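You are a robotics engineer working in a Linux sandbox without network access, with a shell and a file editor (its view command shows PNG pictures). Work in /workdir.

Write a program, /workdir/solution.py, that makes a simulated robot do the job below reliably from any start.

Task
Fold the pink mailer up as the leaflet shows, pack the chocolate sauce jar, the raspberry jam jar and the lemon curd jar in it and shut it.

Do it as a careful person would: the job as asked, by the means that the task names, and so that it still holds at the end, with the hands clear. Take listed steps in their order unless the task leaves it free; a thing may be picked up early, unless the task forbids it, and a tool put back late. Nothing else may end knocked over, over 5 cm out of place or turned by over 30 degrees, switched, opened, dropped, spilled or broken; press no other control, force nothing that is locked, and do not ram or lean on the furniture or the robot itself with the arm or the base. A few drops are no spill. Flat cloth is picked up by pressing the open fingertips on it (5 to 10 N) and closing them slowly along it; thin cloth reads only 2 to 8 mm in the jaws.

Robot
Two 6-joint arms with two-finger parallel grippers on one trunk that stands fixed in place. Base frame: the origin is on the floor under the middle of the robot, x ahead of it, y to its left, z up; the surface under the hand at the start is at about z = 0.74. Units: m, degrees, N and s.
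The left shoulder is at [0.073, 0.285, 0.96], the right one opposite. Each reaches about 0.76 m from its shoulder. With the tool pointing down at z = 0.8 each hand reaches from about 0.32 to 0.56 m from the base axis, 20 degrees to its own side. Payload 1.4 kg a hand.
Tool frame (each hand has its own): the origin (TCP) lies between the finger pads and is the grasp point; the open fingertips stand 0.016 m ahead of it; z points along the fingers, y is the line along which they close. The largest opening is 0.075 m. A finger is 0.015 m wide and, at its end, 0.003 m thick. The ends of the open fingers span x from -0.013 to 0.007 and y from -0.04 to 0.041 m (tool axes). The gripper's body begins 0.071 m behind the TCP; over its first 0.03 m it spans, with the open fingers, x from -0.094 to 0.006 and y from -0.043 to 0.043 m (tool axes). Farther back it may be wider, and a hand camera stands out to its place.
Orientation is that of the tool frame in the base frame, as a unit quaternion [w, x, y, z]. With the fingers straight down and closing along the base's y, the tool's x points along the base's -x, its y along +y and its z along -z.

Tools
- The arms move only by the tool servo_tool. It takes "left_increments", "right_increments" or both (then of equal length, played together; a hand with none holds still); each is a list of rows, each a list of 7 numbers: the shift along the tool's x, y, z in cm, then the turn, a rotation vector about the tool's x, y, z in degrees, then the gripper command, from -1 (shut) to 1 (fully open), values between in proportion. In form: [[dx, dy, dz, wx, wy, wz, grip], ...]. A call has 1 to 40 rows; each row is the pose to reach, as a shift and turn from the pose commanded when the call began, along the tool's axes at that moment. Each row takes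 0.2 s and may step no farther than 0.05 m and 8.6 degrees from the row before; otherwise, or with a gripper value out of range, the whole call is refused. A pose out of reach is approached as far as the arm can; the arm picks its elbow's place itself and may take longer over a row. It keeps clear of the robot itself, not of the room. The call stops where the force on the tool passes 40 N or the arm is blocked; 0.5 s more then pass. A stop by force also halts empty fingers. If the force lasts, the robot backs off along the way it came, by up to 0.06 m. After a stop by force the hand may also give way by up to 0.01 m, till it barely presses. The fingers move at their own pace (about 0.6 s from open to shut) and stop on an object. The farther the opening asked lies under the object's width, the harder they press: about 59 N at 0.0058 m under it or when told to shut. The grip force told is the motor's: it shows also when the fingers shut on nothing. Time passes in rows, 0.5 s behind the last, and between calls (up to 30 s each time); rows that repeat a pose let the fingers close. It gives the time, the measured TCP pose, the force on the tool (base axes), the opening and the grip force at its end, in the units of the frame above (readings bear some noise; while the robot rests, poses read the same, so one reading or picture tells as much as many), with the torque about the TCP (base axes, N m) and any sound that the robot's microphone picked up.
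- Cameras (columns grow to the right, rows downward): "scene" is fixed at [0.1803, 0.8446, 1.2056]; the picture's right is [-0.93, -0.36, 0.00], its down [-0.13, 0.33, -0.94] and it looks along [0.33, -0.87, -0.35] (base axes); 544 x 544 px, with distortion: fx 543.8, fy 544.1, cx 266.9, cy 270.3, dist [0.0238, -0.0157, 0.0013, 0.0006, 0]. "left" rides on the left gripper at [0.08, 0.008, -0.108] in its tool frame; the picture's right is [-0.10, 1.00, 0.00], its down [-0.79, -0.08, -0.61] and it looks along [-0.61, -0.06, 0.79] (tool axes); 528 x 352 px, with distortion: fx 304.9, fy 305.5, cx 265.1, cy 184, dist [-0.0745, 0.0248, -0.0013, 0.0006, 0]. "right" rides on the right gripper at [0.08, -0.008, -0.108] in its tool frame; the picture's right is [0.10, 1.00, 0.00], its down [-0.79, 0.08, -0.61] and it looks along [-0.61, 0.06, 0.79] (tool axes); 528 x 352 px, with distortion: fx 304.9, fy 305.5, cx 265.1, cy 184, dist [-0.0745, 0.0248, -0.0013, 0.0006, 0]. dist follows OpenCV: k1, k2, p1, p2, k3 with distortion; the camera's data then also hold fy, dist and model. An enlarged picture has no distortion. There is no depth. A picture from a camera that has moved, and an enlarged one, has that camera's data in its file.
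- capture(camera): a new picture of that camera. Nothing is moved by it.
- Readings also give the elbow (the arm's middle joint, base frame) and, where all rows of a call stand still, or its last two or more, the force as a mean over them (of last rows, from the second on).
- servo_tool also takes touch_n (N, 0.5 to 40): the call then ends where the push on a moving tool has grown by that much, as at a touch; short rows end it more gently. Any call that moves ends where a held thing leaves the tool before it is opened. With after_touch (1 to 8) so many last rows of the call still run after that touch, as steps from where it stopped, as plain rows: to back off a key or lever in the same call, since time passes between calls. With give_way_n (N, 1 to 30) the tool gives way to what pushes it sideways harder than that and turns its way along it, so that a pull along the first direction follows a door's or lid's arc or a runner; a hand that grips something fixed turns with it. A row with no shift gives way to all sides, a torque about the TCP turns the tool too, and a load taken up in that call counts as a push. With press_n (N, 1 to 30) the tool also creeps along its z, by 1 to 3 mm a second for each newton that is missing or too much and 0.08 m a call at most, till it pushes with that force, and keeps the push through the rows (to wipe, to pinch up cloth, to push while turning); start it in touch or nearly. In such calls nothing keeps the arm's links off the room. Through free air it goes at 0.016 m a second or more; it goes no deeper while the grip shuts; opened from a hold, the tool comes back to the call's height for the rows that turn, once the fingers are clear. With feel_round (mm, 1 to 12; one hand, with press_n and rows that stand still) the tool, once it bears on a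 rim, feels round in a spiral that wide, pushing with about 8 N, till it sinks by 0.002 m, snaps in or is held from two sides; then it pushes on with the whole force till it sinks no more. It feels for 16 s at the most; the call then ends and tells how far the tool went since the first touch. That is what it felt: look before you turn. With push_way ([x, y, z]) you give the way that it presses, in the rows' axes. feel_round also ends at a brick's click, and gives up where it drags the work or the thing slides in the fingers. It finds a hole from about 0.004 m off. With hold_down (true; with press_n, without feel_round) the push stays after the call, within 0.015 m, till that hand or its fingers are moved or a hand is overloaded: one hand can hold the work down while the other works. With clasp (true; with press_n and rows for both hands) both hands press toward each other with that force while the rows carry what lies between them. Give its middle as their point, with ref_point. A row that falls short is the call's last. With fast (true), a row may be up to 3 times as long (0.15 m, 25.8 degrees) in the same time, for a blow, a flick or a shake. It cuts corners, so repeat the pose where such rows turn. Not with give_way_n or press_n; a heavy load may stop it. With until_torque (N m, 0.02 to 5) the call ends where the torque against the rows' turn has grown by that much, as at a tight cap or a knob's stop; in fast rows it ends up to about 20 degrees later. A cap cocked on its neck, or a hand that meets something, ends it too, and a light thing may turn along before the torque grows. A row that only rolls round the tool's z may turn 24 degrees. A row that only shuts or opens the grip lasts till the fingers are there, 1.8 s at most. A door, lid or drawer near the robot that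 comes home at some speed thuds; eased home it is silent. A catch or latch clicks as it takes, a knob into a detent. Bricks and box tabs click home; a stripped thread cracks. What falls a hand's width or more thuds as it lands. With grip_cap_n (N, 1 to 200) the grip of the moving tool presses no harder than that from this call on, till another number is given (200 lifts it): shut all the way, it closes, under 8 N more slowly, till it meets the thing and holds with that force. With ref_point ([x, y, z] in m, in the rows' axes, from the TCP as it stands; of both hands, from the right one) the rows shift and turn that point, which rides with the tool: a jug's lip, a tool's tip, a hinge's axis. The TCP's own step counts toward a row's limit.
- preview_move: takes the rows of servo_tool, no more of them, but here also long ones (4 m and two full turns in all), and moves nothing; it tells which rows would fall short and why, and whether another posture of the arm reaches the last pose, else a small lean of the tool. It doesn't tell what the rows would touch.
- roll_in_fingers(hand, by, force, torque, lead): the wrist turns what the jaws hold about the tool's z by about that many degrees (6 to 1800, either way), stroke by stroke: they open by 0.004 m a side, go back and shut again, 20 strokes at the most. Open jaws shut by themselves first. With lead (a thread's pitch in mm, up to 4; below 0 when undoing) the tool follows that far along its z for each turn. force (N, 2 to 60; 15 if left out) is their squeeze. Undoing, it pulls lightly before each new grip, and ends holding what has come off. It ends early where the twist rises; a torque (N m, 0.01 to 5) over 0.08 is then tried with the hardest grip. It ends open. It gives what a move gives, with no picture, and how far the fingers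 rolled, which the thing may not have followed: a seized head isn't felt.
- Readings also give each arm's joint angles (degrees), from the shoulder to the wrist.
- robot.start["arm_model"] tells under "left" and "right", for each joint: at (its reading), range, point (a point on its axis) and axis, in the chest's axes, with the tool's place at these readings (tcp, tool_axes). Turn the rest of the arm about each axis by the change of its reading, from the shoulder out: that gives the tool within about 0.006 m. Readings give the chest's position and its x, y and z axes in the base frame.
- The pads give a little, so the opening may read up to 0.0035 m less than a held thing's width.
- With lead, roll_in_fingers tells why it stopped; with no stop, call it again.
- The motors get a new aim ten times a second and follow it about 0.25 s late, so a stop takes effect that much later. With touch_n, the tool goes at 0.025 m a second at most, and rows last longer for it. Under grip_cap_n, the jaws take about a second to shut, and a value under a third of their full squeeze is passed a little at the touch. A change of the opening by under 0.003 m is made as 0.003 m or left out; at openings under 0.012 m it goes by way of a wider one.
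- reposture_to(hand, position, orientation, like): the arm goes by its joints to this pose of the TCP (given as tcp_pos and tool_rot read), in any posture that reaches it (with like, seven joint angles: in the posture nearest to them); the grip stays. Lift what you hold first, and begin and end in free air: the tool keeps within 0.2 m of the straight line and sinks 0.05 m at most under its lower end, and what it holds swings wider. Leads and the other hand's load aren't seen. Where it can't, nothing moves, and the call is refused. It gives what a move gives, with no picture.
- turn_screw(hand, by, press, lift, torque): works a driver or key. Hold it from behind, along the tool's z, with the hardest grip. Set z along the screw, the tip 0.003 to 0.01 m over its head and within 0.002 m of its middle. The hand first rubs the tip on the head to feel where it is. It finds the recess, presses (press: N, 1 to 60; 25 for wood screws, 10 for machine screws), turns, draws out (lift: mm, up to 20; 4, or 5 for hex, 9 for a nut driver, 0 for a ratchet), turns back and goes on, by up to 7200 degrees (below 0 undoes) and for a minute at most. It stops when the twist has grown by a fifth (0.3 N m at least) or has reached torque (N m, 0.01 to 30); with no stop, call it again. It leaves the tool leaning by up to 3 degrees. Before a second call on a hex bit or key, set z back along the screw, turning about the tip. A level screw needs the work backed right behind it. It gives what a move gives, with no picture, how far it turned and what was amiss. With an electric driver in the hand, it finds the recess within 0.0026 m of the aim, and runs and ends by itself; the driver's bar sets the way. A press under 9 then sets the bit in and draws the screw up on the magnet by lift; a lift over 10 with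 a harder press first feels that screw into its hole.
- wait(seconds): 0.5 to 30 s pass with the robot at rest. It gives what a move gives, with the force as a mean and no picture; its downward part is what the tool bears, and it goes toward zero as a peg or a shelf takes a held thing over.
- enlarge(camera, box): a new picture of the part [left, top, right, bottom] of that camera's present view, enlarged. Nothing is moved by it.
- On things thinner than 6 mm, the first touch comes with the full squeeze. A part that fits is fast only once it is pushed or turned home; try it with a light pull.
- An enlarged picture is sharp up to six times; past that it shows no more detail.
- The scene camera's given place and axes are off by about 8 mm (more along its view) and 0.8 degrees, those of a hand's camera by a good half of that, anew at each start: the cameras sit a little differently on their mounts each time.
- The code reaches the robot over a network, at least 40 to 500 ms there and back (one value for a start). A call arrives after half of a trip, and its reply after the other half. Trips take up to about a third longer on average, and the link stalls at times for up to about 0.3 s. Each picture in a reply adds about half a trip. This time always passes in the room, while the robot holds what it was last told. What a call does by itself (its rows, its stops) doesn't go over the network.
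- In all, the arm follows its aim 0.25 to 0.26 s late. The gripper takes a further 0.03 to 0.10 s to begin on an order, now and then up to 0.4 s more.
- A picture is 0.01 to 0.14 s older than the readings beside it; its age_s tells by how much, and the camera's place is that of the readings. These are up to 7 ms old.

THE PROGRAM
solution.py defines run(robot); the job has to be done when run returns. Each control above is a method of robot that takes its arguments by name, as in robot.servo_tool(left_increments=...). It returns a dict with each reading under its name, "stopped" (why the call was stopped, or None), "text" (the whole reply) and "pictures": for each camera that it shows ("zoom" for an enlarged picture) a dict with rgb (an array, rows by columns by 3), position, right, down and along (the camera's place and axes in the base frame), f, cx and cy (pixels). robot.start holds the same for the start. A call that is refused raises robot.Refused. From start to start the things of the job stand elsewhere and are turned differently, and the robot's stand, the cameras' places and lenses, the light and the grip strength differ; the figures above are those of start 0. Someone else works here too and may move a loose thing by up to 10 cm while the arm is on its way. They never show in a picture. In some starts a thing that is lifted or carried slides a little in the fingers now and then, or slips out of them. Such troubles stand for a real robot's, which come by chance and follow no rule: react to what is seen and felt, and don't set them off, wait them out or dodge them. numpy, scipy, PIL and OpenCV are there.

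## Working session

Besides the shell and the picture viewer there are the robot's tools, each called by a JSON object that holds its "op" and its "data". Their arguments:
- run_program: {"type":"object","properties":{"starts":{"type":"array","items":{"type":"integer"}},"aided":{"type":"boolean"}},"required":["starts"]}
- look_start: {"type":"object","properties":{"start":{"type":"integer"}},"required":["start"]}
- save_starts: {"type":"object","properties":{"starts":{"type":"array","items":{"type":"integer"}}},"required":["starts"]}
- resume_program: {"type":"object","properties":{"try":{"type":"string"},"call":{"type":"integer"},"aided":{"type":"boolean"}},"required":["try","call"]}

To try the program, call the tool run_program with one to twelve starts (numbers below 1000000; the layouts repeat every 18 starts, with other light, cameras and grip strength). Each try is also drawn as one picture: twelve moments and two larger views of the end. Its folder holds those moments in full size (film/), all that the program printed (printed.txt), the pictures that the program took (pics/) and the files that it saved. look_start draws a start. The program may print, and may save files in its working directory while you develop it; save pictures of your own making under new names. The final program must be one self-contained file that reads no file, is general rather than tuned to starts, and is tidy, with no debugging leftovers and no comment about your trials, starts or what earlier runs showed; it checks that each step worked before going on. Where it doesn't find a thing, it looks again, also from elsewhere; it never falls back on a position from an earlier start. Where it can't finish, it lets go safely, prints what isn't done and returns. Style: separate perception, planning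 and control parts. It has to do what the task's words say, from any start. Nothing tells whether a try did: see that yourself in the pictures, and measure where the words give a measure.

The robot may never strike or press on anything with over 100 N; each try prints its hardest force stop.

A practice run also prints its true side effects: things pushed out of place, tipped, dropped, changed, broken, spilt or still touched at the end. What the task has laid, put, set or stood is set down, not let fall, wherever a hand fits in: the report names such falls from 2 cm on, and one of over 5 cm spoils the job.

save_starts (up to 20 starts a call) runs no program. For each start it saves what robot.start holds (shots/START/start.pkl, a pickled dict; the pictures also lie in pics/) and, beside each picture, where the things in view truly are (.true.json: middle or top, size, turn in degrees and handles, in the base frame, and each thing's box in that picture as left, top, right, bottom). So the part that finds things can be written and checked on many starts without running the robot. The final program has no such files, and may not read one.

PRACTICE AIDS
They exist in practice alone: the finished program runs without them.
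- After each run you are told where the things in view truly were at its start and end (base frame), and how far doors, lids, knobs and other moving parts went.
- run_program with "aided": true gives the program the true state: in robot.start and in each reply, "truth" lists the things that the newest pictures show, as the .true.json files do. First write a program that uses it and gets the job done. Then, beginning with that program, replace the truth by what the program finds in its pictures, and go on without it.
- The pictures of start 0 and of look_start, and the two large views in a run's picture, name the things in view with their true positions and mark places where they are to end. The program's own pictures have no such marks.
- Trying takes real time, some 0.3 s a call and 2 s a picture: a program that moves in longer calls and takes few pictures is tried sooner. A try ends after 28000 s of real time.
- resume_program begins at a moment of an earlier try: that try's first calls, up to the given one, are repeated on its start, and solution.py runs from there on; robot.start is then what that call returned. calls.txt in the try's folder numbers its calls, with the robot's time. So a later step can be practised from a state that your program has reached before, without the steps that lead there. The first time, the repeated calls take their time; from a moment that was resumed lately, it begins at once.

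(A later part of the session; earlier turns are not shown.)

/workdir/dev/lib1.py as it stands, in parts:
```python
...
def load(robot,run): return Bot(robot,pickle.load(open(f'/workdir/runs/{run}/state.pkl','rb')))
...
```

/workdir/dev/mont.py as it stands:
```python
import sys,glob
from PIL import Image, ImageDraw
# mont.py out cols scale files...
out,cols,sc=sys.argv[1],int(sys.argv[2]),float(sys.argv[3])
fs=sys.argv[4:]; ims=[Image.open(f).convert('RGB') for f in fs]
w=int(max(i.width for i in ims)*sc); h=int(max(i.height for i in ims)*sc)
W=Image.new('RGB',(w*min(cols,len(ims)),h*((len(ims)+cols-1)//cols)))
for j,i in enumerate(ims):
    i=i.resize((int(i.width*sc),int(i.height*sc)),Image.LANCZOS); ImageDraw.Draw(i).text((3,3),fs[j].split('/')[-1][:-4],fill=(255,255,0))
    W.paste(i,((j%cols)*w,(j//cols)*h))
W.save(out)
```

```bash
cd /workdir && cat dev/s4_job.py dev/harness.py dev/coll.py dev/last.sh
```

```text
from s3_ctl import *


def note(*a): pass
def rep(*a, **k): pass
def checkpoint(*a): pass
def cheat(*a): pass


# ----------------------------------------------------------------------------------------------
# The job
# ----------------------------------------------------------------------------------------------
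WORKPLACE = Mailer((345, 0, -90))
REST = ((-250, -20, 200), 60, 15)
OVERVIEW = ((-130, 60, 250), 80, 0, -5)
SURVEY = [((-100, 50, 110), 110, -20, -30), ((10, -30, 170), 120, 20, -15), ((-60, -40, 180), 90, 15, 10),
          ((-220, 30, 240), 0, 25, 5), ((-100, 50, 150), -10, 20, -10), ((-90, 20, 110), -20, 0, 15)]
BOTH = (LEFT, RIGHT)


class Job:
    def __init__(self, robot):
        self.rig, self.mailer = Rig(robot), None
        self.scene = {k: v for k, v in robot.start['pictures']['scene'].items() if k != 'rgb'}

    def rest(self, *sides, height=150):
        self.rig.travel({side: WORKPLACE.hand(side, *REST) for side in sides}, height)

    def find_blank(self):
        rig = self.rig
        rig.travel({side: Goal(WORKPLACE.hand(side, *OVERVIEW), OPENING) for side in BOTH}, 200)
        self.mailer = Mailer(search_mailer([rig.look(side) for side in BOTH], {}, (380, 0, 0), (200, 280, 180)))
        self.rest(*BOTH)

    def calibrate(self):
        rig, sightings, mount_fits = self.rig, [], {}
        stand = Mailer(np.clip(self.mailer.place, (320, -60, -90), (370, 60, -90)))
        for side, arm in rig.arms.items():
            views = []
            for spot in SURVEY:
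                rig.travel({side: Goal(stand.hand(side, *spot), OPENING)}, 90)
                rig.move({side: arm.goal})
                views.append(rig.look(side))
                found = locate_camera(views[-1], self.mailer)
                if found:
                    sightings.append((side, arm.angles - arm.offset, *found))
            mount_fits[side] = fit_mount(views, arm.nominal_mount)
            self.rest(side)
        offsets, mounts, self.mailer, errors = solve_calibration(
            sightings, {side: arm.nominal_mount for side, arm in rig.arms.items()}, mount_fits, self.mailer)
        note('calibration', errors, offsets, self.mailer.place)
        for side, arm in rig.arms.items():
            arm.offset, arm.mount = offsets[side], mounts[side]

    def press(self, poses, force, at=TIP, jaw=0):
        """Set fingertips down at the poses and lean on them."""
        rig = self.rig
        rig.reach({side: Goal(shifted(pose, 8 * UP), jaw, at=at) for side, pose in poses.items()}, step=20)
        rig.move({side: [Goal(shifted(pose, -2 * UP), at=at), Goal(pose, force=-force * UP, at=at)] for side, pose in poses.items()}, step=5, hold=1)

    def lift_off(self, *sides, by=40):
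        rig = self.rig
        poses = {side: rig.arms[side].pose for side in sides}
        for side in sides:
            rig.arms[side].trim = np.zeros(6)
        rig.move({side: [pose, shifted(pose, 8 * UP)] for side, pose in poses.items()}, step=6)
        rig.move({side: shifted(pose, by * UP) for side, pose in poses.items()})

    def drag(self, place, force=5):
        rig, begin = self.rig, self.mailer.place

        def hands(m):
            return {side: m.hand(side, (-150, 0, CARD), 80, 0, -10) for side in BOTH}
        rig.travel({side: Goal(shifted(pose, 50 * UP), 0) for side, pose in hands(self.mailer).items()}, 80)
        self.press(hands(self.mailer), force)

        for share in np.linspace(0, 1, 7)[1:]:
            self.mailer = Mailer(begin + (place - begin) * share)
            for side in BOTH:
                rig.arms[side].learn(.5)
            rig.move({side: Goal(pose, force=-force * UP) for side, pose in hands(self.mailer).items()}, step=8)

        self.lift_off(*BOTH, by=80)

    def observe(self, side, loose=(), spot=((-165, -65, 115), 40, 10, 0)):
        rig = self.rig
        rig.travel({side: self.mailer.hand(side, *spot)}, 0)
        rig.move({side: rig.arms[side].goal})
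        cheat(self)
        self.mailer, rims = fit_mailer([rig.look(side)], self.mailer, loose)
        note('   seen', self.mailer.place, {k: round(self.mailer.angles[k]) for k in dict(loose)}, 'agree %.2f' % rims[0].agreement())

    def flip(self, side, edge, crease, head, pitch, rolls, upright=False, press=20, bias=5, cap=15):
        """Lift a flat panel by its edge with one pad while the other fingertip stands in its crease."""
        rig, arm, m = self.rig, self.rig.arms[side], self.mailer
        edge, crease = np.array([*edge, CARD]), np.array([*crease, CARD])
        span = norm(crease - edge)
        inward = (crease - edge) / span
        way = np.sign(inward[:2] @ polar(head + 90))
        wide = span + 8

        def stance(roll, opening, jaw, down=0, push=0, share=1., rise=0):
            at = finger_tip(way, opening) + (4 * np.sign(pitch), 0, 0)
            pose = m.hand(side, crease + 4 * inward + rise * UP, head, pitch, -way * roll, at)
            return Goal(pose, jaw, m.vector(side, push * inward - down * UP), at * (1, -side * share, 1))
        rig.travel({side: stance(-2.5, wide, wide, rise=70)}, 0)
        rig.reach({side: stance(-2.5, wide, wide, rise=8)}, step=20)
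        rig.move({side: stance(-2.5, wide, wide, rise=-2)}, step=5)
        for k, top in enumerate(rolls):
            jaw = 0 if upright and k > 1 else span - 12
            rig.move({side: stance(-2.5, wide, wide, press, 0, .35)}, step=12, swing=5, hold=1)
            rep(self, side, 'down', finger_tip(-way, arm.opening))
            rig.move({side: stance(-2.5, span + 4, jaw, press, bias, .6)}, grip_cap_n=cap)
            rig.grip(side, jaw, cap)
            rep(self, side, 'close', finger_tip(way, arm.opening))
            if arm.opening < 30:
                return
            rig.move({side: [stance(roll, span + 3, jaw, np.interp(roll, (15, 38, 65), (press, 12, 10)),
                                    np.interp(roll, (15, 38, 65), (bias, -1, -2.5))) for roll in np.linspace(2, top, 6)]}, swing=6)
            rep(self, side, 'rolled', finger_tip(way, arm.opening))
            if arm.opening < 30:
                return
            rig.move({side: [stance(.35 * top, span + 2, jaw, 12), stance(.35 * top, wide - 2, wide - 2, 12)]}, swing=5, hold=1)
            rep(self, side, 'back', finger_tip(way, arm.opening))

    def withdraw(self, side, by=50):
        arm = self.rig.arms[side]
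        arm.trim, pose = np.zeros(6), arm.pose
        self.rig.move({side: [pose, nudge(pose, (0, 0, -10, 0, 0, 0))]}, step=5)
        self.rig.move({side: nudge(pose, (0, 0, -by, 0, 0, 0))}, step=20)

    def start_back(self):
        self.flip(LEFT, (-114, 115.7), (-114, 57), 0, 14, (25, 42, 64))
        self.withdraw(LEFT, 80)
        self.mailer = self.mailer.but({'back': 35})
        rep(self, LEFT, 'out')

    def start_front(self):
        rig, m = self.rig, self.mailer
        self.flip(LEFT, (-35, -119.3), (-35, -56.5), 0, 16, (20, 35, 38, 38, 38), True)

        def pinch(m, roll, down, jaw=0):
            return Goal(m.hand(LEFT, (-35, -56.5, 5), 0, 16, roll, at=(4, 0, 16)), jaw, -down * UP)
        rig.move({LEFT: pinch(m, 0, 10)}, grip_cap_n=40, hold=2)
        rep(self, LEFT, 'pinched')
        rig.move({LEFT: [pinch(m, -15, 10), pinch(m, -30, 10)]}, swing=5, hold=1)
        rep(self, LEFT, 'pinch rolled')
        rig.move({LEFT: [pinch(m, 0, 8), pinch(m, 22, 0)]}, swing=6)
        self.mailer = m = Mailer(WORKPLACE.place, {**m.angles, 'front': 62})
        rig.reach({LEFT: pinch(m, 22, 0)}, step=8, within=3)
        rep(self, LEFT, 'pinch back')
        rig.grip(LEFT, 24)
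        self.withdraw(LEFT, 90)
        rep(self, LEFT, 'out')

    def hold(self, side, point, head, pitch, roll=0, jaw=0, force=18):
        pose = self.mailer.hand(side, (*point, CARD), head, pitch, roll, at=(4, 0, 16))
        self.rig.travel({side: Goal(nudge(pose, (0, 0, -110, 0, 0, 0)), jaw)}, 0)
        self.press({side: pose}, force, (4, 0, 16), jaw)
        rep(self, side, 'hold')

    def sweep(self, side, goals, back):
        rig = self.rig
        for goal in goals + goals[-1:]:
            rig.follow(side, goal, step=12)
            rep(self, side, 'sweep')
        rig.arms[side].trim = np.zeros(6)
        rig.move({side: [Goal(goal.pose) for goal in back]}, step=12)
        rep(self, side, 'sprung')

    def lid_goal(self, angle, force=0):
        x, y = np.interp(angle, (100, 130), (-103, -70)), np.interp(angle, (95, 130), (200, 150))
        m = self.mailer.but({'back': angle, 'lid': 4 * force})
        roll = np.interp(angle, (95, 120), (-20, -40))
        if angle >= 85:
            return m.against(LEFT, 'lid' if x > -92 else 'wing', (x, y), 90, 0, roll, force)
        edge = m.point('left wing', (-108, 215.5, -CARD / 2))
        return Goal(m.hand(LEFT, edge, 90, 0, roll, at=(5, 0, 0)), 0, m.vector(LEFT, (0, -force, 0)), (5, 0, 0))

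    def raise_back(self, top):
        rig, m = self.rig, self.mailer
        rest = m.angles['back']
        first = shifted(self.lid_goal(rest).pose, m.vector(LEFT, (0, 12, 0)))
        rig.travel({LEFT: Goal(shifted(first, m.vector(LEFT, (-40, -10, 60))), 0)}, 0)
        rig.reach({LEFT: [shifted(first, m.vector(LEFT, (-20, 0, 25))), first]}, step=20)
        rep(self, LEFT, 'under')
        after = .58 * (top - 10)
        self.sweep(LEFT, [self.lid_goal(a, 1.6 * ramp(a - rest, -10, 40)) for a in np.linspace(rest + 5, top, 10)],
                   [self.lid_goal(a) for a in np.linspace(top - 10, after - 12, 7)])
        pose = rig.arms[LEFT].goal.pose
        rig.move({LEFT: [shifted(pose, m.vector(LEFT, (-30, 0, 30))), shifted(pose, m.vector(LEFT, (-90, -40, 40)))]})
        self.mailer = m.but({'back': after})

    def press_front(self, top):
        rig, m = self.rig, self.mailer
        foot, roll = np.array([-35, -14, CARD]), 34

        def stance(roll, jaw, down=0, push=0, rise=0):
            at = finger_tip(1, jaw) + (4, 0, 0)
            return Goal(m.hand(LEFT, foot + rise * UP, 0, 16, -roll, at), jaw, m.vector(LEFT, (0, push, -down)), at)

        def jaw_for(angle):
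            normal = polar(180 - angle + 90)
            return (normal @ (foot[1] + 56.5, CARD / 2) - CARD / 2) / (normal @ (polar(roll) * (1, -1)))
        rig.travel({LEFT: stance(0, OPENING, rise=90)}, 0)
        rig.reach({LEFT: stance(0, OPENING, rise=8)}, step=20)
        rig.move({LEFT: [stance(0, OPENING, rise=-2), stance(0, OPENING, 16), stance(roll / 2, 72, 16), stance(roll, 66, 16)]}, step=12, swing=5, grip_cap_n=25)
        rep(self, LEFT, 'rolled', finger_tip(1, rig.arms[LEFT].opening))
        for a in np.linspace(110, top, 5):
            rig.move({LEFT: stance(roll, jaw_for(a), 20)}, hold=1)
            rep(self, LEFT, 'shut %d %.1f' % (a, jaw_for(a)), finger_tip(1, rig.arms[LEFT].opening))
        rig.move({LEFT: [stance(roll, jaw, 14) for jaw in (35, 45, 55, 65)] + [stance(0, OPENING, 8), stance(0, OPENING)]}, swing=6)
        rig.move({LEFT: stance(0, OPENING, rise=90)}, step=20)
        self.mailer = m.but({'front': .58 * (top - 10)})
"""Development only: counts calls, logs the truth, saves checkpoints."""
import pickle, os, re, time, traceback, sys
from s4_job import *
import s4_job
np.set_printoptions(precision=1, suppress=True, linewidth=170)
_log=None
def log(*a):
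    global _log
    if _log is None: _log=open('log.txt','w',buffering=1)
    print(*a,file=_log)
SHORT={'front wall':'front','back wall':'back','lid':'lid','tuck flap':'tuck','lid wing':'wing'}
def canon_name(n):
    n=n.replace('pink mailer ','').replace('lid wing','wing')
    return {'front wall':'front','back wall':'back','tuck flap':'tuck'}.get(n,n)
def abbr(n): return ''.join(w[:1] if w!='wing' else 'W' for w in n.split()) if ' ' in n else n
class Spy:
    def __init__(s,robot,n=0):
        s.r=robot; s.start=robot.start; s.Refused=robot.Refused; s.n=n; s.truth={}; s.ang={}; s.job=None; s.verbose=0; s.shots=[]; s.last=robot.start; s.see(robot.start)
    def see(s,r):
        for t in r.get('truth',[]):
            s.truth[t['name']]=t
            if 'now' in t and t['name'].startswith('pink'): s.ang[canon_name(t['name'])]=t['now']
    def __getattr__(s,name):
        if name.startswith('__'): raise AttributeError(name)
        f=getattr(s.r,name)
        def call(**k):
            r=f(**k); s.n+=1; s.see(r)
            if 'time' in r: s.last=r
            if r.get('stopped'): log(f'#{s.n} STOP',r['stopped'][:200])
            for l in r['text'].split('\n'):
                if not any(l.startswith(x) for x in('time','left_','right_','chest','left joints','right joints','stops so','stopped','new picture','picture')) and name!='capture' and name!='enlarge': log(f'#{s.n}  >',l.replace('out of reach, approached as far as the arm can','OOR')[:170])
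            return r
        return call
    def true_mailer(s):
        m=s.truth['pink mailer']; return Mailer((m['centre'][0]*1000,m['centre'][1]*1000,m['yaw']),{k:v for k,v in s.ang.items() if k in NAMES})
    def state(s):
        if 'pink mailer' not in s.truth: return ''
        m=s.truth['pink mailer']
        return '(%.0f %.0f %.0f%s) '%(m['centre'][0]*1000,m['centre'][1]*1000,m['yaw'],' tilt%.0f'%m['tilt'] if m.get('tilt',0)>1.5 else '')+' '.join('%s:%.0f'%(abbr(k),v) for k,v in s.ang.items() if abs(v)>1.5)
def rep(job,side,tag='',at=TIP):
    a=job.rig.arms[side]; s=job.rig.robot; m=job.mailer; at=np.multiply(at,(1,-side,1))
    f=m.pose[:3,:3].T@a.load*(-side,1,1)
    log(f'#{s.n}',tag,a.name[0],np.round(m.local(side,apply(a.pose,at))).astype(int),'miss',np.round(m.pose[:3,:3].T@a.miss(at)*(-side,1,1)).astype(int),'w%.0f/%.0f'%(a.opening,s.last[a.name+'_grasp_force']),'F',np.round(f).astype(int),s.state())
def checkpoint(job,tag=''):
    s=job.rig.robot; job.rig.robot=None
    pickle.dump((job,s.truth,s.ang),open(f'ck_{s.n}.pkl','wb')); job.rig.robot=s
    m=job.mailer
    log(f'== CK {s.n} {tag} t={s.last.get("time")}',s.state())
    if m is not None: log('   believed',m.place,' '.join('%s:%.0f'%(abbr(k),v) for k,v in m.angles.items() if abs(v)>1.5))
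def cheat(job):
    job.mailer=job.mailer.but({k:v for k,v in job.rig.robot.ang.items() if k in NAMES})
def begin(robot,run=None,call=0,cheating=False):
    if cheating: s4_job.cheat=cheat
    spy=Spy(robot,call)
    if run is None: job=Job(spy)
    else:
        job,truth,ang=pickle.load(open(f'/workdir/runs/{run}/ck_{call}.pkl','rb')); job.rig.robot=spy
        spy.truth={**truth,**spy.truth}; spy.ang={**ang,**spy.ang}
    spy.job=job
    look=Rig.look
    def spied(rig,side):
        v=look(rig,side); a=rig.arms[side]
        spy.shots.append(dict(n=spy.n,side=side,pic={k:getattr(v,k) for k in('rgb','focal','centre','distortion')},camera=v.camera,mount=a.mount,opening=a.opening,
            other=rig.arms[-side].pose,place=None if job.mailer is None else job.mailer.place,angles=None if job.mailer is None else dict(job.mailer.angles),truth=dict(spy.truth),ang=dict(spy.ang)))
        pickle.dump(spy.shots,open('shots.pkl','wb')); return v
    Rig.look=spied
    s4_job.note=log; s4_job.rep=rep; s4_job.checkpoint=checkpoint
    return job
def zoom(job,centre=(0,0,50),half=190):
    """enlarged scene picture around a point of the mailer"""
    s=job.rig.robot; p=job.scene; d=apply(job.mailer.pose,centre)/1000-np.array(p['position']); z=d@p['along']
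    u,v,h=p['cx']+p['f']*(d@p['right'])/z,p['cy']+p['f']*(d@p['down'])/z,p['f']*half/1000/z
    s.enlarge(camera='scene',box=[int(max(0,u-h)),int(max(0,v-h)),int(min(543,u+h)),int(min(543,v+h))])
def load_view(s):
    p=s['pic']; return View(dict(rgb=p['rgb'],f=p['focal'][0],fy=p['focal'][1],cx=p['centre'][0],cy=p['centre'][1],dist=p['distortion']),s['camera'],s['mount'],s['opening'])
"""Development only: clearance of the hand from the card."""
from s1_geom import *
from scipy.spatial import ConvexHull, Delaunay
from scipy.ndimage import distance_transform_edt
np.set_printoptions(precision=1, suppress=True, linewidth=170)
DT=np.array([distance_transform_edt(PANEL_MAP!=k)/2 for k in range(len(NAMES))])
def surf(pts,step):
    pts=np.array(pts,float); h=ConvexHull(pts); out=[]
    for a,b,c in pts[h.simplices]:
        n=int(max(norm(a-b),norm(b-c),norm(a-c))/step)+1
        out+=[a+(b-a)*i/n+(c-a)*j/n for i in range(n+1) for j in range(n+1-i)]
    out=np.array(out); return out[np.unique(np.round(out/step*1.3),axis=0,return_index=True)[1]]
def box(x,y,z): return [(a,b,c) for a in x for b in y for c in z]
F1=surf([(5,0,16),(5,2.4,16),(-4,0,16),(-4,2.4,16),(5,7,-11),(5,0,-11),(-15,0,4),(-15,3,4),(-29,0,-11),(-29,5,-11)],2)
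F2=surf([(5,7,-11),(5,1,-11),(-29,1,-11),(-29,5,-11),(5,22.4,-48),(5,2.5,-48),(-45,1.5,-27),(-76,2.5,-48),(-76,18,-48)],4)
F3=surf([(5,22.4,-48),(5,2.5,-48),(-76,2.5,-48),(-76,18,-48),(5,22.4,-71),(5,2.5,-71),(-94,2.5,-57),(-94,20,-57),(-94,20,-71),(-94,2.5,-71)],4)
FING=np.r_[F1,F2,F3]
cyl=lambda x,r,zs:[(x+r*np.cos(a),r*np.sin(a),z) for a in np.arange(0,6.28,.52) for z in zs]
BODY=np.r_[surf(box((-94,6),(-43,43),(-71,-101)),5),surf(cyl(-44,32,(-101,-200)),6)]
CAM=np.r_[surf(box((72,102),(-22,22),(-100,-135)),5),surf(box((0,72),(-8,8),(-110,-125)),5)]
def cloud(opening):
    f=FING+(0,opening/2,0); pts=np.r_[f,f*(1,-1,1),BODY,CAM]
    lab=np.r_[np.where(np.r_[FING,FING][:,2]>8,0,1),np.full(len(BODY),2),np.full(len(CAM),3)]
    return pts,lab
LAB=['tip','finger','body','cam']
def distances(m,pose,opening):
    pts,lab=cloud(opening); P=apply(inverse(m.pose)@pose,pts); fr=panel_frames(m.angles); D=[]
    for k in range(len(NAMES)):
        L=apply(inverse(fr[k]),P); c=np.round((L[:,:2]+MAP_ORIGIN)*2).astype(int); cc=np.clip(c,0,np.array(PANEL_MAP.shape[::-1])-1)
        D.append(np.hypot(DT[k][cc[:,1],cc[:,0]]+norm(c-cc)/2,np.maximum(np.abs(L[:,2])-1.5,0)))
    D.append(P[:,2]); return np.array(D),lab,pts
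def clear(m,pose,opening,skip=()):
    """smallest clearance per hand part; skip: panels that the fingers may touch"""
    D,lab,pts=distances(m,pose,opening); out={}
    for j,l in enumerate(LAB):
        d=D[:,lab==j].min(1)
        if j<2:
            for n in skip: d[(NAMES+['table']).index(n)]=999
        out[l]=(round(float(d.min())),(NAMES+['table'])[d.argmin()])
    return out
def show(m,spec,opening=0,skip=(),side=LEFT,**k):
    g=m.hand(side,*spec,**k); c=clear(m,g,opening,skip); W=arm_chain(side,joints_for(side,g)[0])[1]
    print(np.round(spec[0]).astype(int),spec[1:],'cf%d'%comfort(side,g),' '.join(f'{l}:{d}({n})' for l,(d,n) in c.items()),'W',W[5].round().astype(int))
def showg(m,goal,tag='',skip=(),side=LEFT):
    g=goal.pose; c=clear(m,g,goal.jaw or 0,skip); W=arm_chain(side,joints_for(side,g)[0])[1]
    print(tag,m.local(side,apply(g,goal.at)).round().astype(int),'cf%d'%comfort(side,g),' '.join(f'{l}:{d}({n})' for l,(d,n) in c.items()),'W',W[5].round().astype(int))
#!/bin/bash
# last.sh [cols scale glob]
cd /workdir; d=$(ls -d runs/*/ | tail -1); cat $d/log.txt; tail -5 $d/printed.txt
fs=$(ls $d/pics/*.png | tail -n +4 | grep -E "${3:-.}")
[ -n "$fs" ] && python3 dev/mont.py w/a.png ${1:-4} ${2:-0.6} $fs
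exit 0
```

```bash
cd /workdir && cat dev/s2_see.py && ls runs start0/pics && cat shots/9/*.true.json | head -c 6000
```

```text
from s1_geom import *

# ----------------------------------------------------------------------------------------------
# Perception
# ----------------------------------------------------------------------------------------------


def ramp(value, low, high):
    return np.clip((value - low) / (high - low), 0, 1)


def sample(image, pixels):
    grid = np.atleast_3d(pixels.astype(np.float32)) if pixels.ndim == 3 else pixels.astype(np.float32)[None]
    values = cv2.remap(image, grid[..., 0], grid[..., 1], cv2.INTER_LINEAR, borderValue=0)
    return values if pixels.ndim == 3 else values[0]


def camera_pose(picture):
    axes = Rotation.from_matrix(np.c_[picture['right'], picture['down'], picture['along']]).as_matrix()
    return frame(axes, np.array(picture['position']) * 1000)


class View:
    """A hand camera's picture, prepared for finding things in it."""

    def __init__(self, picture, camera, mount, opening):
        self.rgb, self.camera = picture['rgb'], camera
        self.focal = np.array([picture['f'], picture.get('fy', picture['f'])])
        self.centre = np.array([picture['cx'], picture['cy']])
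        self.distortion = np.array(picture.get('dist', np.zeros(5)), float)
        self.smooth = image = cv2.GaussianBlur(self.rgb.astype(np.float32), (0, 0), .8) + 4
        self.red, self.blue = np.log(image[..., 0] / image[..., 1]), np.log(image[..., 2] / image[..., 1])
        self.pink = (ramp(np.minimum(self.red + 1.5 * self.blue, 2 * self.red), .02, .14) * ramp(self.red, 1.15, .95)
                     * ramp(image[..., 0], 45, 70))
        self.slope = cv2.Sobel(image, cv2.CV_32F, 1, 0) / 8, cv2.Sobel(image, cv2.CV_32F, 0, 1) / 8
        self.light = image.mean(2)
        self.clear = np.ones(self.pink.shape, np.float32)
        bar = [(x, y, z) for x in (6, -94) for y in (-62, 62) for z in (-62, -75)]
        for solid in [(FINGER + (0, opening / 2, 0)) * (1, which, 1) for which in (1, -1)] + [bar]:
            self.hide(apply(inverse(mount), solid))

    def hide(self, corners):
        """Leave out what a convex solid, given in the camera's frame, covers."""
        hull = cv2.convexHull(self.project(corners).astype(np.int32))
        cv2.fillConvexPoly(self.clear, hull, 0)
        cv2.polylines(self.clear, [hull], True, 0, 13)

    def project(self, points):
        x, y = np.moveaxis(points[..., :2] / np.maximum(points[..., 2:], 5), -1, 0)
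        k1, k2, p1, p2, k3 = self.distortion
        r = np.minimum(x * x + y * y, 2)
        return np.stack([x * k + 2 * p1 * x * y + p2 * (r + 2 * x * x),
                         y * k + p1 * (r + 2 * y * y) + 2 * p2 * x * y], -1) * self.focal + self.centre

    def pixels(self, points):
        return self.project(apply(inverse(self.camera), points))

    def card_edges(self, pixels, normals, reach):
        """Along each normal: offsets, and how much each looks like an edge with pink card behind it."""
        steps = np.arange(-reach - 3., reach + 4)
        at = pixels[:, None] + steps[None, :, None] * normals[:, None]
        gx, gy = (sample(slope, at) for slope in self.slope)
        nx, ny = normals[:, None, None, 0], normals[:, None, None, 1]
        across, along, pink = norm(gx * nx + gy * ny), norm(gx * ny - gy * nx), sample(self.pink, at)
        before, here, after = across[:, 2:-4], across[:, 3:-3], across[:, 4:-2]
        contrast = np.maximum(here - 1.5 * along[:, 3:-3], 0) / (sample(self.light, at)[:, 3:-3] + 25)
        weight = ((here >= before) * (here > after) * pink[:, :-6] * (1 - .4 * pink[:, 5:-1])
                  * contrast ** 2 / (contrast ** 2 + .04 ** 2) * sample(self.clear, at)[:, 3:-3])
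        return steps[3:-3] + np.clip((after - before) / (4 * here - 2 * before - 2 * after + 1e-6), -.5, .5), weight


class Rim:
    """The part of the card's cut edges that a camera (posed in the mailer's frame) should see."""

    def __init__(self, view, camera, angles):
        frames, eye, to_camera = panel_frames(angles), camera[:3, 3], inverse(camera)
        facing = np.sign(((eye - frames[:, :3, 3]) * frames[:, :3, 2]).sum(1))
        flat = RIM_POINT + np.outer(facing[RIM_PANEL], UP * CARD / 2)
        points = placed(frames, RIM_PANEL, flat)
        pixels = view.project(apply(to_camera, points))
        along, out = (view.project(apply(to_camera, placed(frames, RIM_PANEL, flat + d))) - pixels for d in (RIM_ALONG, RIM_OUT))
        length = norm(along) + 1e-9
        normals = along[:, ::-1] * (1, -1) / length[:, None]
        outward = (normals * out).sum(1)
        keep = (apply(to_camera, points)[:, 2] > 40) & (np.abs(outward) > .12) & (sample(view.clear, pixels) > .99)
        keep[keep] = in_sight(frames, eye, points[keep], RIM_PANEL[keep])
        self.view, self.panel, self.flat, self.pixels = view, RIM_PANEL[keep], flat[keep], pixels[keep]
        self.normals, self.length = (normals * np.sign(outward)[:, None])[keep], np.minimum(length, 1.5)[keep]

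    def matches(self, sigma):
        """Offsets of nearby picture edges from each rim point, and their weights."""
        if not len(self.panel):
            return np.zeros((0, 1)), np.zeros((0, 1))
        offsets, weights = self.view.card_edges(self.pixels, self.normals, int(2.5 * sigma + 1))
        return offsets, weights * np.exp(-.5 * (offsets / sigma) ** 2)

    def support(self, sigma=1.5):
        return self.matches(sigma)[1].max(1)

    def agreement(self, names=NAMES):
        """Share of the named panels' visible rim that lies on a picture edge."""
        weight = self.length * np.isin(self.panel, [NAMES.index(name) for name in names])
        return (weight * ramp(self.support(), .1, .3)).sum() / (weight.sum() + 5)

    def motion(self, camera, frames):
        moved = self.view.project(apply(inverse(camera), placed(frames, self.panel, self.flat)))
        return ((moved - self.pixels) * self.normals).sum(1)


def align(views, model, spread, sigmas=(7, 5, 3.5, 2.5, 1.7, 1.2, 1, 1)):
    """Fit x, of prior 0 +- spread, so that model(x) = (cameras, angles) lays the rim on the pictures' edges."""
    x, prior = np.zeros(len(spread)), np.diag(1 / np.square(spread, dtype=float))
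    for sigma in sigmas:
        information, pull = prior.copy(), -prior @ x
        cameras, angles = model(x)
        varied = [(c, panel_frames(a)) for c, a in map(model, x + .05 * np.eye(len(x)))]
        for k, view in enumerate(views):
            rim = Rim(view, cameras[k], angles)
            offsets, weights = rim.matches(sigma)
            total = weights.sum(1)
            weight = rim.length * total / (total + .25) / (2 * sigma) ** 2
            slope = np.array([rim.motion(c[k], frames) / .05 for c, frames in varied])
            information += (slope * weight) @ slope.T
            pull += slope @ (weight * (weights * offsets).sum(1) / (total + 1e-9))
        x += np.linalg.solve(information, pull)
    return x, information


def locate_camera(view, mailer):
    """Pose of a camera in the mailer's frame from one picture of it, when its reading is degrees off."""
    camera = inverse(mailer.pose) @ view.camera
    rim = Rim(view, camera, mailer.angles)
    if len(rim.panel) < 60:
        return None
    weights = view.card_edges(rim.pixels, rim.normals, 70)[1].astype(np.float32)
    weights = cv2.blur(cv2.dilate(weights, np.ones((1, 5))), (5, 1)) * rim.length[:, None]
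    slope = np.array([rim.motion(nudge(camera, np.r_[0, 0, 0, e * .1]), panel_frames(mailer.angles)) / .1 for e in np.eye(3)])
    wide = np.arange(-9, 9.1, .5)
    turns = np.stack(np.meshgrid(wide, wide, np.arange(-7.5, 7.6, 1.5)), -1).reshape(-1, 3)
    columns = np.clip(np.round(turns @ slope).astype(int) + 70, 0, 140)
    camera = nudge(camera, np.r_[0, 0, 0, turns[weights[np.arange(len(weights)), columns].sum(1).argmax()]])
    x, information = align([view], lambda x: ([nudge(camera, x)], mailer.angles), [20, 20, 20, 5, 5, 5], (7, 7, 5, 5, 3.5, 2.5, 1.7, 1.2, 1, 1))
    camera = nudge(camera, x)
    return (camera, information) if Rim(view, camera, mailer.angles).agreement() > .7 else None


def search_mailer(views, angles, centre, span):
    """Coarse search for the place (x, y, yaw) at which the card's shape covers the pink in the pictures."""
    frames = panel_frames(angles)
    inside = placed(frames, FACE_PANEL[::3], FACE_POINT[::3])
    halo = RIM_POINT[::6] + 14 * RIM_OUT[::6]
    free = panel_at(halo[:, :2]) < 0
    halo = placed(frames, RIM_PANEL[::6][free], halo[free])
    halo = halo[halo[:, 2] < 8]
    points, signs = np.r_[inside, halo], np.r_[np.ones(len(inside)), -np.ones(len(halo))]
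    evidence = [cv2.blur(view.clear * (2 * view.pink - 1), (5, 5)) for view in views]
    best, span = np.array(centre, float), np.array(span, float)
    for step in (np.array([16, 16, 7.]), np.array([5, 5, 2.])):
        xs, ys, yaws = (c + np.arange(-(s // d), s // d + 1) * d for c, s, d in zip(best, span, step))
        shifts = np.stack(np.meshgrid(xs, ys, [0.]), -1).reshape(-1, 1, 3)
        found = []
        for yaw in yaws:
            world = apply(on_table(0, 0, yaw), points) + shifts
            score = sum(sample(e, view.pixels(world)) for e, view in zip(evidence, views)) @ signs
            found.append((score.max(), *shifts[score.argmax(), 0, :2], yaw))
        best, span = np.array(max(found)[1:]), step * 1.3
    return best


def fit_mailer(views, mailer, loose=(), spread=(12, 12, 5)):
    """The mailer with its place, and the creases in `loose` (name -> degrees of doubt), fitted to the views."""
    loose = dict(loose)
    n = 3 + len(loose)

    def believed(x):
        return Mailer(mailer.place + x[:3], {**mailer.angles, **{name: mailer.angles[name] + d for name, d in zip(loose, x[3:n])}})

    def model(x):
        m = believed(x)
        return [inverse(m.pose) @ nudge(view.camera, x[n + 6 * k:]) for k, view in enumerate(views)], m.angles
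    x, _ = align(views, model, [*spread, *loose.values(), *[1, 1, 1, .25, .25, .25] * len(views)])
    return believed(x), [Rim(view, camera, believed(x).angles) for view, camera in zip(views, model(x)[0])]


def scan_crease(views, mailer, names, candidates):
    """The angle, of the candidates, at which the named creases best explain the pictures."""
    def score(angle):
        angles = mailer.but(dict.fromkeys(names, angle)).angles
        rims = [Rim(view, inverse(mailer.pose) @ view.camera, angles) for view in views]
        return sum(((rim.support(2.5) - .2) * rim.length).sum() for rim in rims)
    return max(candidates, key=score)


def fit_mount(views, mount):
    """How a camera sits off its nominal mount, from the silhouette of the open fingers; with its information."""
    image = cv2.GaussianBlur(np.mean([view.rgb[..., 0] for view in views], 0).astype(np.float32), (0, 0), .7)
    points, ways, hands = [], [], []
    for which in (1, -1):
        for line in FINGER_SILHOUETTE:
            for a, b in zip(np.array(line[:-1]) * (1, which, 1), np.array(line[1:]) * (1, which, 1)):
                for share in np.linspace(.2, .85, int(np.clip(norm(b - a) / 3, 3, 10))):
                    points.append(a + (b - a) * share), ways.append((b - a) / norm(b - a)), hands.append(which)
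    points, ways = np.array(points), np.array(ways)

    def pixels(x, points=points):
        return views[0].project(apply(inverse(nudge(mount, x)), points))
    x, prior = np.zeros(6), np.diag(1 / np.square([3, 3, 5.5, .45, .45, .45]))
    along = pixels(x, points + ways) - pixels(x)
    normals = along[:, ::-1] * (-1, 1) * (np.array(hands) / norm(along))[:, None]

    def contrast(x):
        return np.clip(sample(image, pixels(x) + 3 * normals) - sample(image, pixels(x) - 3 * normals), -60, 60).sum()
    x = max((np.array([a, b, c, 0, 0, 0.]) for a in range(-11, 12) for b in range(-11, 12) for c in (-10, 0, 10)), key=contrast)
    for reach in (7, 6, 5, 4, 3, 3, 2, 2):
        steps = np.arange(-reach, reach + .01, .25)
        at = pixels(x)[:, None] + steps[None, :, None] * normals[:, None]
        rise = np.maximum(sample(image, at + .5 * normals[:, None]) - sample(image, at - .5 * normals[:, None]), 0)
        offset = (rise ** 2 * steps).sum(1) / ((rise ** 2).sum(1) + 1e-6)
        weight = 2 * (rise.max(1) > 6) / (1 + (3 * offset / reach) ** 2)
        slope = np.array([((pixels(x + .01 * e) - pixels(x)) * normals).sum(1) / .01 for e in np.eye(6)])
        information = prior + (slope * weight) @ slope.T
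        x = x + np.linalg.solve(information, slope @ (weight * offset) - prior @ x)
    return x, information


def whitener(information, floor):
    return np.linalg.cholesky(np.linalg.inv(np.linalg.inv(information) + np.diag(np.square(floor)))).T


def solve_calibration(sightings, mounts, mount_fits, mailer):
    """Joint offsets and camera mounts of both arms, and the place of the blank that they looked at.

    A sighting is (side, joint angles, camera pose in the mailer's frame, its information).
    """
    weights = [whitener(s[3], [.7, .7, .7, .15, .15, .15]) for s in sightings]
    mount_weights = {side: whitener(fit[1], [.5, .5, .5, .05, .05, .05]) for side, fit in mount_fits.items()}

    def unpack(x):
        return x[:3], {LEFT: x[3:9], RIGHT: x[9:15]}, {LEFT: x[15:21], RIGHT: x[21:27]}

    def errors(x):
        shift, offsets, tilts = unpack(x)
        to_mailer = inverse(on_table(*(mailer.place + shift)))
        return [weight @ difference(camera, to_mailer @ nudge(arm_chain(side, angles + offsets[side])[0] @ mounts[side], tilts[side]))
                for (side, angles, camera, _), weight in zip(sightings, weights)]

    def residuals(x):
        tilts = unpack(x)[2]
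        return np.concatenate([*errors(x), x[3:15] / 1.6, *(mount_weights[s] @ (tilts[s] - mount_fits[s][0]) for s in tilts)])
    x = least_squares(residuals, np.r_[np.zeros(15), mount_fits[LEFT][0], mount_fits[RIGHT][0]], max_nfev=6).x
    shift, offsets, tilts = unpack(x)
    return offsets, {side: nudge(mounts[side], tilts[side]) for side in tilts}, Mailer(mailer.place + shift), norm(np.array(errors(x)))
runs:
002_start10
003_start9
004_start16
005_start11
006_start11
007_start11
008_start11
009_start11
010_start11
011_start11
012_start11
013_start14
014_start14
015_start14
016_start14
017_start14
018_start14
019_start9
020_start11
020_start7
020_start9
021_start9
022_start9
023_start9
024_start9
025_start9
026_start9
027_start9

start0/pics:
000_left.json
000_left.png
000_right.json
000_right.png
000_scene.json
000_scene.pngcat: 'shots/9/*.true.json': No such file or directory
```

View /workdir/start0/pics/000_scene.png

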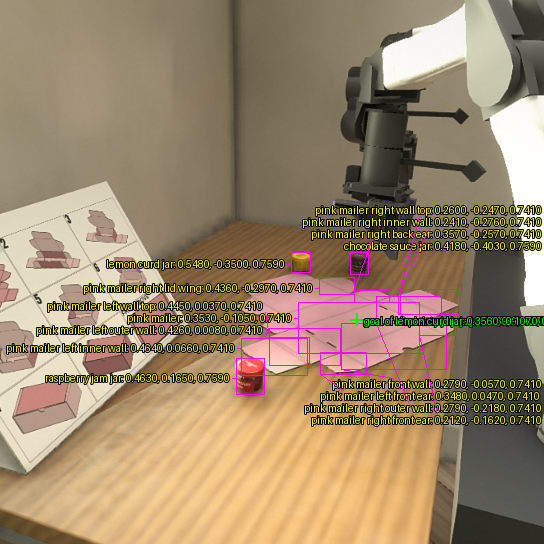

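```bash
cd /workdir && sed -i 's/^WORKPLACE = Mailer((345, 0, -90))/WORKPLACE = Mailer((325, 0, -90))/' dev/s4_job.py && ls shots/9 shots/9/pics && python3 - <<'E'
import json,glob
for f in glob.glob('/workdir/shots/9/pics/*scene*.true.json'):
    for t in json.load(open(f)) if isinstance(json.load(open(f)),list) else json.load(open(f)).values(): print(str(t)[:700])
E
```

```text
shots/9:
pics
start.pkl

shots/9/pics:
000_left.json
000_left.png
000_left.true.json
000_right.json
000_right.png
000_right.true.json
000_scene.json
000_scene.png
000_scene.true.json
0.0
[{'name': 'pink mailer', 'centre': [0.32, 0.003, 0.741], 'size': [0.206, 0.113, 0.003], 'yaw': -96.0, 'tilt': 0, 'foot_top_z': [0.74, 0.743], 'box': [337, 295, 433, 359]}, {'name': 'chocolate sauce jar', 'centre': [0.465, -0.246, 0.759], 'size': [0.044, 0.044, 0.039], 'yaw': 82.0, 'tilt': 0, 'foot_top_z': [0.74, 0.779], 'box': [343, 245, 363, 267]}, {'name': 'pink mailer inside', 'top': [0.324, 0.003, 0.743], 'size': [0.162, 0.086], 'yaw': -96.0}, {'name': 'raspberry jam jar', 'centre': [0.472, 0.331, 0.759], 'size': [0.044, 0.044, 0.039], 'yaw': -133.0, 'tilt': 0, 'foot_top_z': [0.74, 0.779], 'box': [219, 374, 248, 411]}, {'name': 'lemon curd jar', 'centre': [0.571, -0.195, 0.759], 'size': 
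```

{"op": "resume_program", "data": {"try": "024_start9", "call": 78, "aided": true}}

```text
start 9: the program ran to its end; ended at 309 s after 112 calls; force stops 0; side effects: none; picture: runs/028_start9/film.png
truly, at the start (base frame, m): pink mailer middle [0.32, 0.003, 0.741], turned -96.0 degrees; chocolate sauce jar middle [0.465, -0.246, 0.759], turned 82.0 degrees; pink mailer inside top [0.324, 0.003, 0.743], turned -96.0 degrees; raspberry jam jar middle [0.472, 0.331, 0.759], turned -133.0 degrees; lemon curd jar middle [0.571, -0.195, 0.759], turned -107.0 degrees; pink mailer left outer wall middle [0.333, 0.137, 0.741], turned to -0.0 degrees (shut 90.0, open 0.0); pink mailer left wall top middle [0.337, 0.172, 0.741], turned to 0.0 degrees (shut 90.0, open 0.0); pink mailer left front ear middle [0.246, 0.136, 0.741], turned to -0.0 degrees (shut 90.0, open 0.0); pink mailer left inner wall middle [0.341, 0.206, 0.741], turned to 0.0 degrees (shut 90.0, open 0.0); pink mailer left back ear middle [0.419, 0.119, 0.741], turned to 0.0 degrees (shut 90.0, open 0.0); pink mailer front wall middle [0.232, 0.012, 0.741], turned to 0.0 degrees (shut 90.0, open 0.0); pink mailer back wall middle [0.407, -0.006, 0.741], turned to -0.0 degrees (shut 90.0, open 0.0); pink mailer left lid wing middle [0.505, 0.1, 0.741], turned to 0.0 degrees (shut 90.0, open 0.0); pink mailer right inner wall middle [0.299, -0.2, 0.741], turned to 0.0 degrees (shut 90.0, open 0.0); pink mailer lid middle [0.493, -0.015, 0.741], turned to -0.0 degrees (shut 90.0, open 0.0); pink mailer right wall top middle [0.302, -0.166, 0.741], turned to 0.0 degrees (shut 90.0, open 0.0)
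truly, at the end (base frame, m): pink mailer middle [0.344, -0.001, 0.763], turned -90.0 degrees; chocolate sauce jar middle [0.466, -0.248, 0.759], turned 82.0 degrees; pink mailer inside top [0.348, -0.001, 0.762], turned -90.0 degrees; raspberry jam jar middle [0.472, 0.331, 0.759], turned -133.0 degrees; lemon curd jar middle [0.571, -0.195, 0.759], turned -107.0 degrees; pink mailer left front ear middle [0.291, 0.124, 0.813], turned to 0.5 degrees (shut 90.0, open 0.0); pink mailer right inner wall middle [0.342, -0.205, 0.762], turned to -0.1 degrees (shut 90.0, open 0.0); pink mailer right wall top middle [0.343, -0.171, 0.762], turned to -0.8 degrees (shut 90.0, open 0.0); pink mailer right front ear middle [0.289, -0.126, 0.813], turned to 0.0 degrees (shut 90.0, open 0.0); pink mailer left wall top middle [0.345, 0.169, 0.763], turned to 0.2 degrees (shut 90.0, open 0.0); pink mailer right outer wall middle [0.343, -0.136, 0.763], turned to -0.1 degrees (shut 90.0, open 0.0); pink mailer left inner wall middle [0.345, 0.203, 0.763], turned to -0.1 degrees (shut 90.0, open 0.0); pink mailer left outer wall middle [0.345, 0.134, 0.763], turned to 0.2 degrees (shut 90.0, open 0.0); pink mailer right back ear middle [0.426, -0.126, 0.742], turned to 0.0 degrees (shut 90.0, open 0.0); pink mailer front wall middle [0.29, -0.001, 0.814], turned to 66.3 degrees (shut 90.0, open 0.0); pink mailer left back ear middle [0.427, 0.124, 0.742], turned to 1.0 degrees (shut 90.0, open 0.0)
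truly, parts that move: pink mailer left outer wall turns from 90 (shut) to 0 (open) degrees: -0 at the start, -0 to 0.9 on the way, 0.2 at the end; pink mailer left wall top turns from 90 (shut) to 0 (open) degrees: 0 at the start, 0 to 0.4 on the way, 0.2 at the end; pink mailer left front ear turns from 90 (shut) to 0 (open) degrees: -0 at the start, -0 to 0.6 on the way, 0.5 at the end; pink mailer left inner wall turns from 90 (shut) to 0 (open) degrees: 0 at the start, -0.1 to 0 on the way, -0.1 at the end; pink mailer left back ear turns from 90 (shut) to 0 (open) degrees: 0 at the start, -0.1 to 1.4 on the way, 1 at the end; pink mailer front wall turns from 90 (shut) to 0 (open) degrees: 0 at the start, -0.1 to 122.7 on the way, 66.3 at the end; pink mailer back wall turns from 90 (shut) to 0 (open) degrees: -0 at the start, -0 to 64.2 on the way, 21.4 at the end; pink mailer left lid wing turns from 90 (shut) to 0 (open) degrees: 0 at the start, -0.3 to 0 on the way, -0.1 at the end
```

```bash
cd /workdir && dev/last.sh 3 0.7
```

```text
#85 down l [-112  120    1] miss [2 0 0] w67/0 F [ 0  0 19] (389 13 -88) 
#87 close l [-112   55    2] miss [ 2 -1  2] w61/10 F [-1  7 18] (388 13 -89) 
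#88 rolled l [-112   58    5] miss [2 1 3] w46/0 F [ 0  2 17] (387 13 -89) back:4
#89 back l [-112   58    4] miss [ 2 -4  0] w64/0 F [-1 -1 12] (387 13 -89) back:4
#90 down l [-113  124    2] miss [ 3 -4 -1] w67/0 F [ 0  0 19] (387 13 -89 tilt4) back:4
#92 close l [-112   57    2] miss [ 2 -1  2] w57/10 F [ 0  4 19] (386 14 -89 tilt2) back:4
#93 rolled l [-111   57    6] miss [ 1 -2  0] w56/10 F [0 0 9] (385 14 -89) back:45
#94 back l [-111   57    4] miss [ 1 -4  0] w64/0 F [-1 -1 12] (384 14 -90) back:15
#95 down l [-112  124    2] miss [ 2 -4 -1] w68/0 F [-2 -2 20] (386 14 -90 tilt13) back:13
#97 close l [-113   58    2] miss [ 3 -2  2] w56/12 F [ 0  4 19] (386 15 -90 tilt13) back:13
#98 rolled l [-110   56    6] miss [ 0 -2  0] w55/12 F [0 1 9] (384 15 -90) back:64
#99 back l [-113   59    5] miss [ 3 -6 -1] w64/0 F [ 0  0 10] (382 16 -91) back:26
#101 out l [-129   60   87] miss [-2 -3  2] w64/0 F [1 2 0] (383 16 -91) back:25
   seen [388.   16.4 -91.7] {'back': 25} agree 0.98
== CK 104 back started t=162.7 (383 16 -91) back:25
   believed [388.   16.4 -91.7] back:25
#110 down l [ -33 -122    1] miss [ 2 -1  0] w70/0 F [ 0  3 21] (383 16 -91) back:25
#112 close l [-33 -55   4] miss [1 2 0] w66/9 F [-1 -4 21] (383 16 -91) back:25
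#113 rolled l [-34 -58   5] miss [ 3  6 -1] w64/11 F [ 0 -6 18] (383 16 -91) front:22 back:25
#114 back l [-31 -57   4] miss [0 4 0] w69/0 F [ 0 -1 16] (383 16 -91) front:7 back:25
#115 down l [ -33 -127    1] miss [2 3 0] w72/0 F [ 0 -2 23] (383 16 -91) front:7 back:25
#117 close l [-33 -60   4] miss [2 5 1] w63/9 F [ 1 -6 23] (381 16 -91) front:7 back:24
#118 rolled l [-33 -63   6] miss [2 8 0] w58/13 F [ 1 -1 13] (382 16 -91) front:44 back:24
#119 back l [-32 -62   5] miss [1 9 0] w68/0 F [ 0 -1 14] (382 16 -91) front:15 back:24
#120 down l [ -34 -130    3] miss [ 2  7 -2] w71/0 F [ 1 -3 23] (382 16 -91) front:12 back:24
#122 close l [-33 -62   4] miss [2 5 0] w58/16 F [ 0 -7 22] (382 16 -91) front:12 back:24
#123 rolled l [-33 -62   6] miss [2 7 0] w58/12 F [-2 -2 12] (382 16 -91) front:52 back:24
#124 back l [-32 -61   5] miss [0 8 0] w68/0 F [ 0 -1 14] (382 16 -91) front:22 back:24
#125 down l [ -33 -129    1] miss [2 6 0] w71/1 F [-1  0 22] (382 16 -91) front:20 back:24
#127 close l [-34 -63   4] miss [2 6 0] w57/16 F [ 0 -7 21] (379 16 -91) front:20 back:24
#128 rolled l [-34 -64   6] miss [3 8 1] w55/11 F [-1 -3 13] (380 16 -91) front:62 back:24
#129 back l [-33 -62   4] miss [ 1 10  0] w68/0 F [ 0 -1 15] (380 16 -91) front:28 back:24
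#130 down l [ -34 -131    2] miss [ 3  8 -1] w71/0 F [-1 -3 22] (380 16 -91) front:28 back:24
#132 close l [-33 -63   3] miss [2 4 0] w54/13 F [ 0 -6 24] (379 17 -91) front:28 back:24
#133 rolled l [-33 -64   8] miss [2 5 1] w49/9 F [ 0  0 12] (379 17 -91) front:72 back:24
#134 back l [-32 -61   4] miss [1 9 0] w69/0 F [ 0  0 14] (380 17 -91) front:34 back:24
#135 pinched l [-33 -85  16] miss [  2  29 -10] w38/29 F [-2 -8 23] (392 16 -90) front:36 back:24
#136 pinch rolled l [-30 -44  41] miss [ -1 -12 -35] w4/5 F [-1 -1  8] (387 16 -89) front:115 back:24
#140  > left hand OOR: row 1 (row 1: the arm would meet the robot's body; short by 0.009 m and 2.0 degrees)
#141  > left hand OOR: row 1 (row 1: the arm would meet the robot's body; short by 0.021 m and 4.0 degrees)
#141 pinch back l [-22 -26  29] miss [ -9 -31 -23] w2/35 F [ 0  5 12] (364 -7 -87) front:60 back:22
#144 out l [-33 -70 107] miss [-16 -15 -15] w22/0 F [-2  0  0] (344 -2 -90 tilt21) front:45 back:22
   seen [329.5  13.4 -89.6] {'front': 45} agree 0.09
== CK 147 front started t=235.0 (344 -2 -90 tilt21) front:45 back:22
   believed [329.5  13.4 -89.6] front:45 back:22
#153 rolled l [-33 -17   7] miss [ 2  4 -3] w66/0 F [-2 -3 13] (339 0 -90) front:81 back:21
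#154 shut 110 42.2 l [-34 -19   8] miss [ 3  6 -4] w42/0 F [-1 -2 18] (339 0 -90) front:105 back:21
#155 shut 121 37.1 l [-33 -20   8] miss [ 2  6 -4] w36/0 F [-1 -1 18] (339 -1 -90) front:110 back:21
#156 shut 132 32.2 l [-33 -20   8] miss [ 2  7 -4] w32/0 F [-1 -2 16] (339 -1 -90) front:114 back:21
#157 shut 143 27.0 l [-34 -21   8] miss [ 2  7 -4] w26/0 F [ 0 -1 18] (339 -1 -90) front:118 back:21
#158 shut 155 21.1 l [-33 -21   8] miss [ 2  8 -5] w22/0 F [ 0 -1 18] (339 -1 -90) front:123 back:21
   seen [336.8  10.2 -87.2] {'front': 66, 'back': 18} agree 0.15
== CK 163 front pressed t=259.2 (344 -1 -90 tilt22) front:66 back:22
   believed [336.8  10.2 -87.2] front:66 back:18
#167 hold r [-195    1    6] miss [-1 -1 -1] w70/0 F [ 2  0 20] (340 0 -90) front:66 back:22
#168  > left hand OOR: row 13 (row 13: joint 4 at its end (1 is at the shoulder); short by 0.019 m and 5.0 degrees)
#170  > left hand OOR: row 2 (row 2: the arm can't take that pose from this posture; short by 0.02 m and 4.0 degrees)
#172 under l [-82 217  64] miss [-20   7 -29] w0/13 F [1 1 0] (340 0 -90) front:66 back:21
#173 sweep l [-82 210  91] miss [-21  -3 -39] w0/13 F [-1 -4 -1] (340 0 -90) front:66 back:21
#174 sweep l [-88 183 121] miss [-14   2 -34] w0/13 F [0 4 1] (340 0 -90) front:66 back:21
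#175 sweep l [-93 147 149] miss [-10   7 -33] w0/13 F [0 2 0] (340 0 -90) front:66 back:21
#176 sweep l [-100  110  163] miss [ -2   8 -28] w0/14 F [0 2 0] (340 0 -90) front:66 back:21
#177 sweep l [-102   74  170] miss [ -1   7 -25] w0/13 F [0 2 0] (340 0 -90) front:66 back:21
#178 sweep l [-106   38  165] miss [  3   7 -21] w0/13 F [0 2 1] (340 0 -90) front:66 back:21
#179 sweep l [-97  15 134] miss [  3   3 -13] w0/13 F [0 0 1] (340 0 -90) front:66 back:21
#180 sweep l [-78   9 107] miss [ -1  -7 -15] w0/13 F [-1  0  1] (340 0 -90) front:66 back:21
#181 sweep l [-70  -1  77] miss [ 0 -9 -8] w0/13 F [ 0 -1  0] (340 0 -90) front:66 back:21
#182 sweep l [-71 -14  54] miss [  1 -10  -4] w0/13 F [ 0 -1  0] (340 0 -90) front:66 back:21
#183 sweep l [-72 -19  50] miss [ 2 -5  0] w0/14 F [0 0 0] (340 0 -90) front:66 back:21
#184 sprung l [-74 105 177] miss [-29  14 -42] w0/13 F [-1 -3 -1] (340 0 -90) front:66 back:21
   seen [353.8  -8.5 -88.9] {'front': 66, 'back': 4, 'lid': 1} agree 0.33
== CK 190 back pressed t=308.5 (344 -1 -90 tilt21) front:66 back:21
   believed [353.8  -8.5 -88.9] front:66 back:4
```

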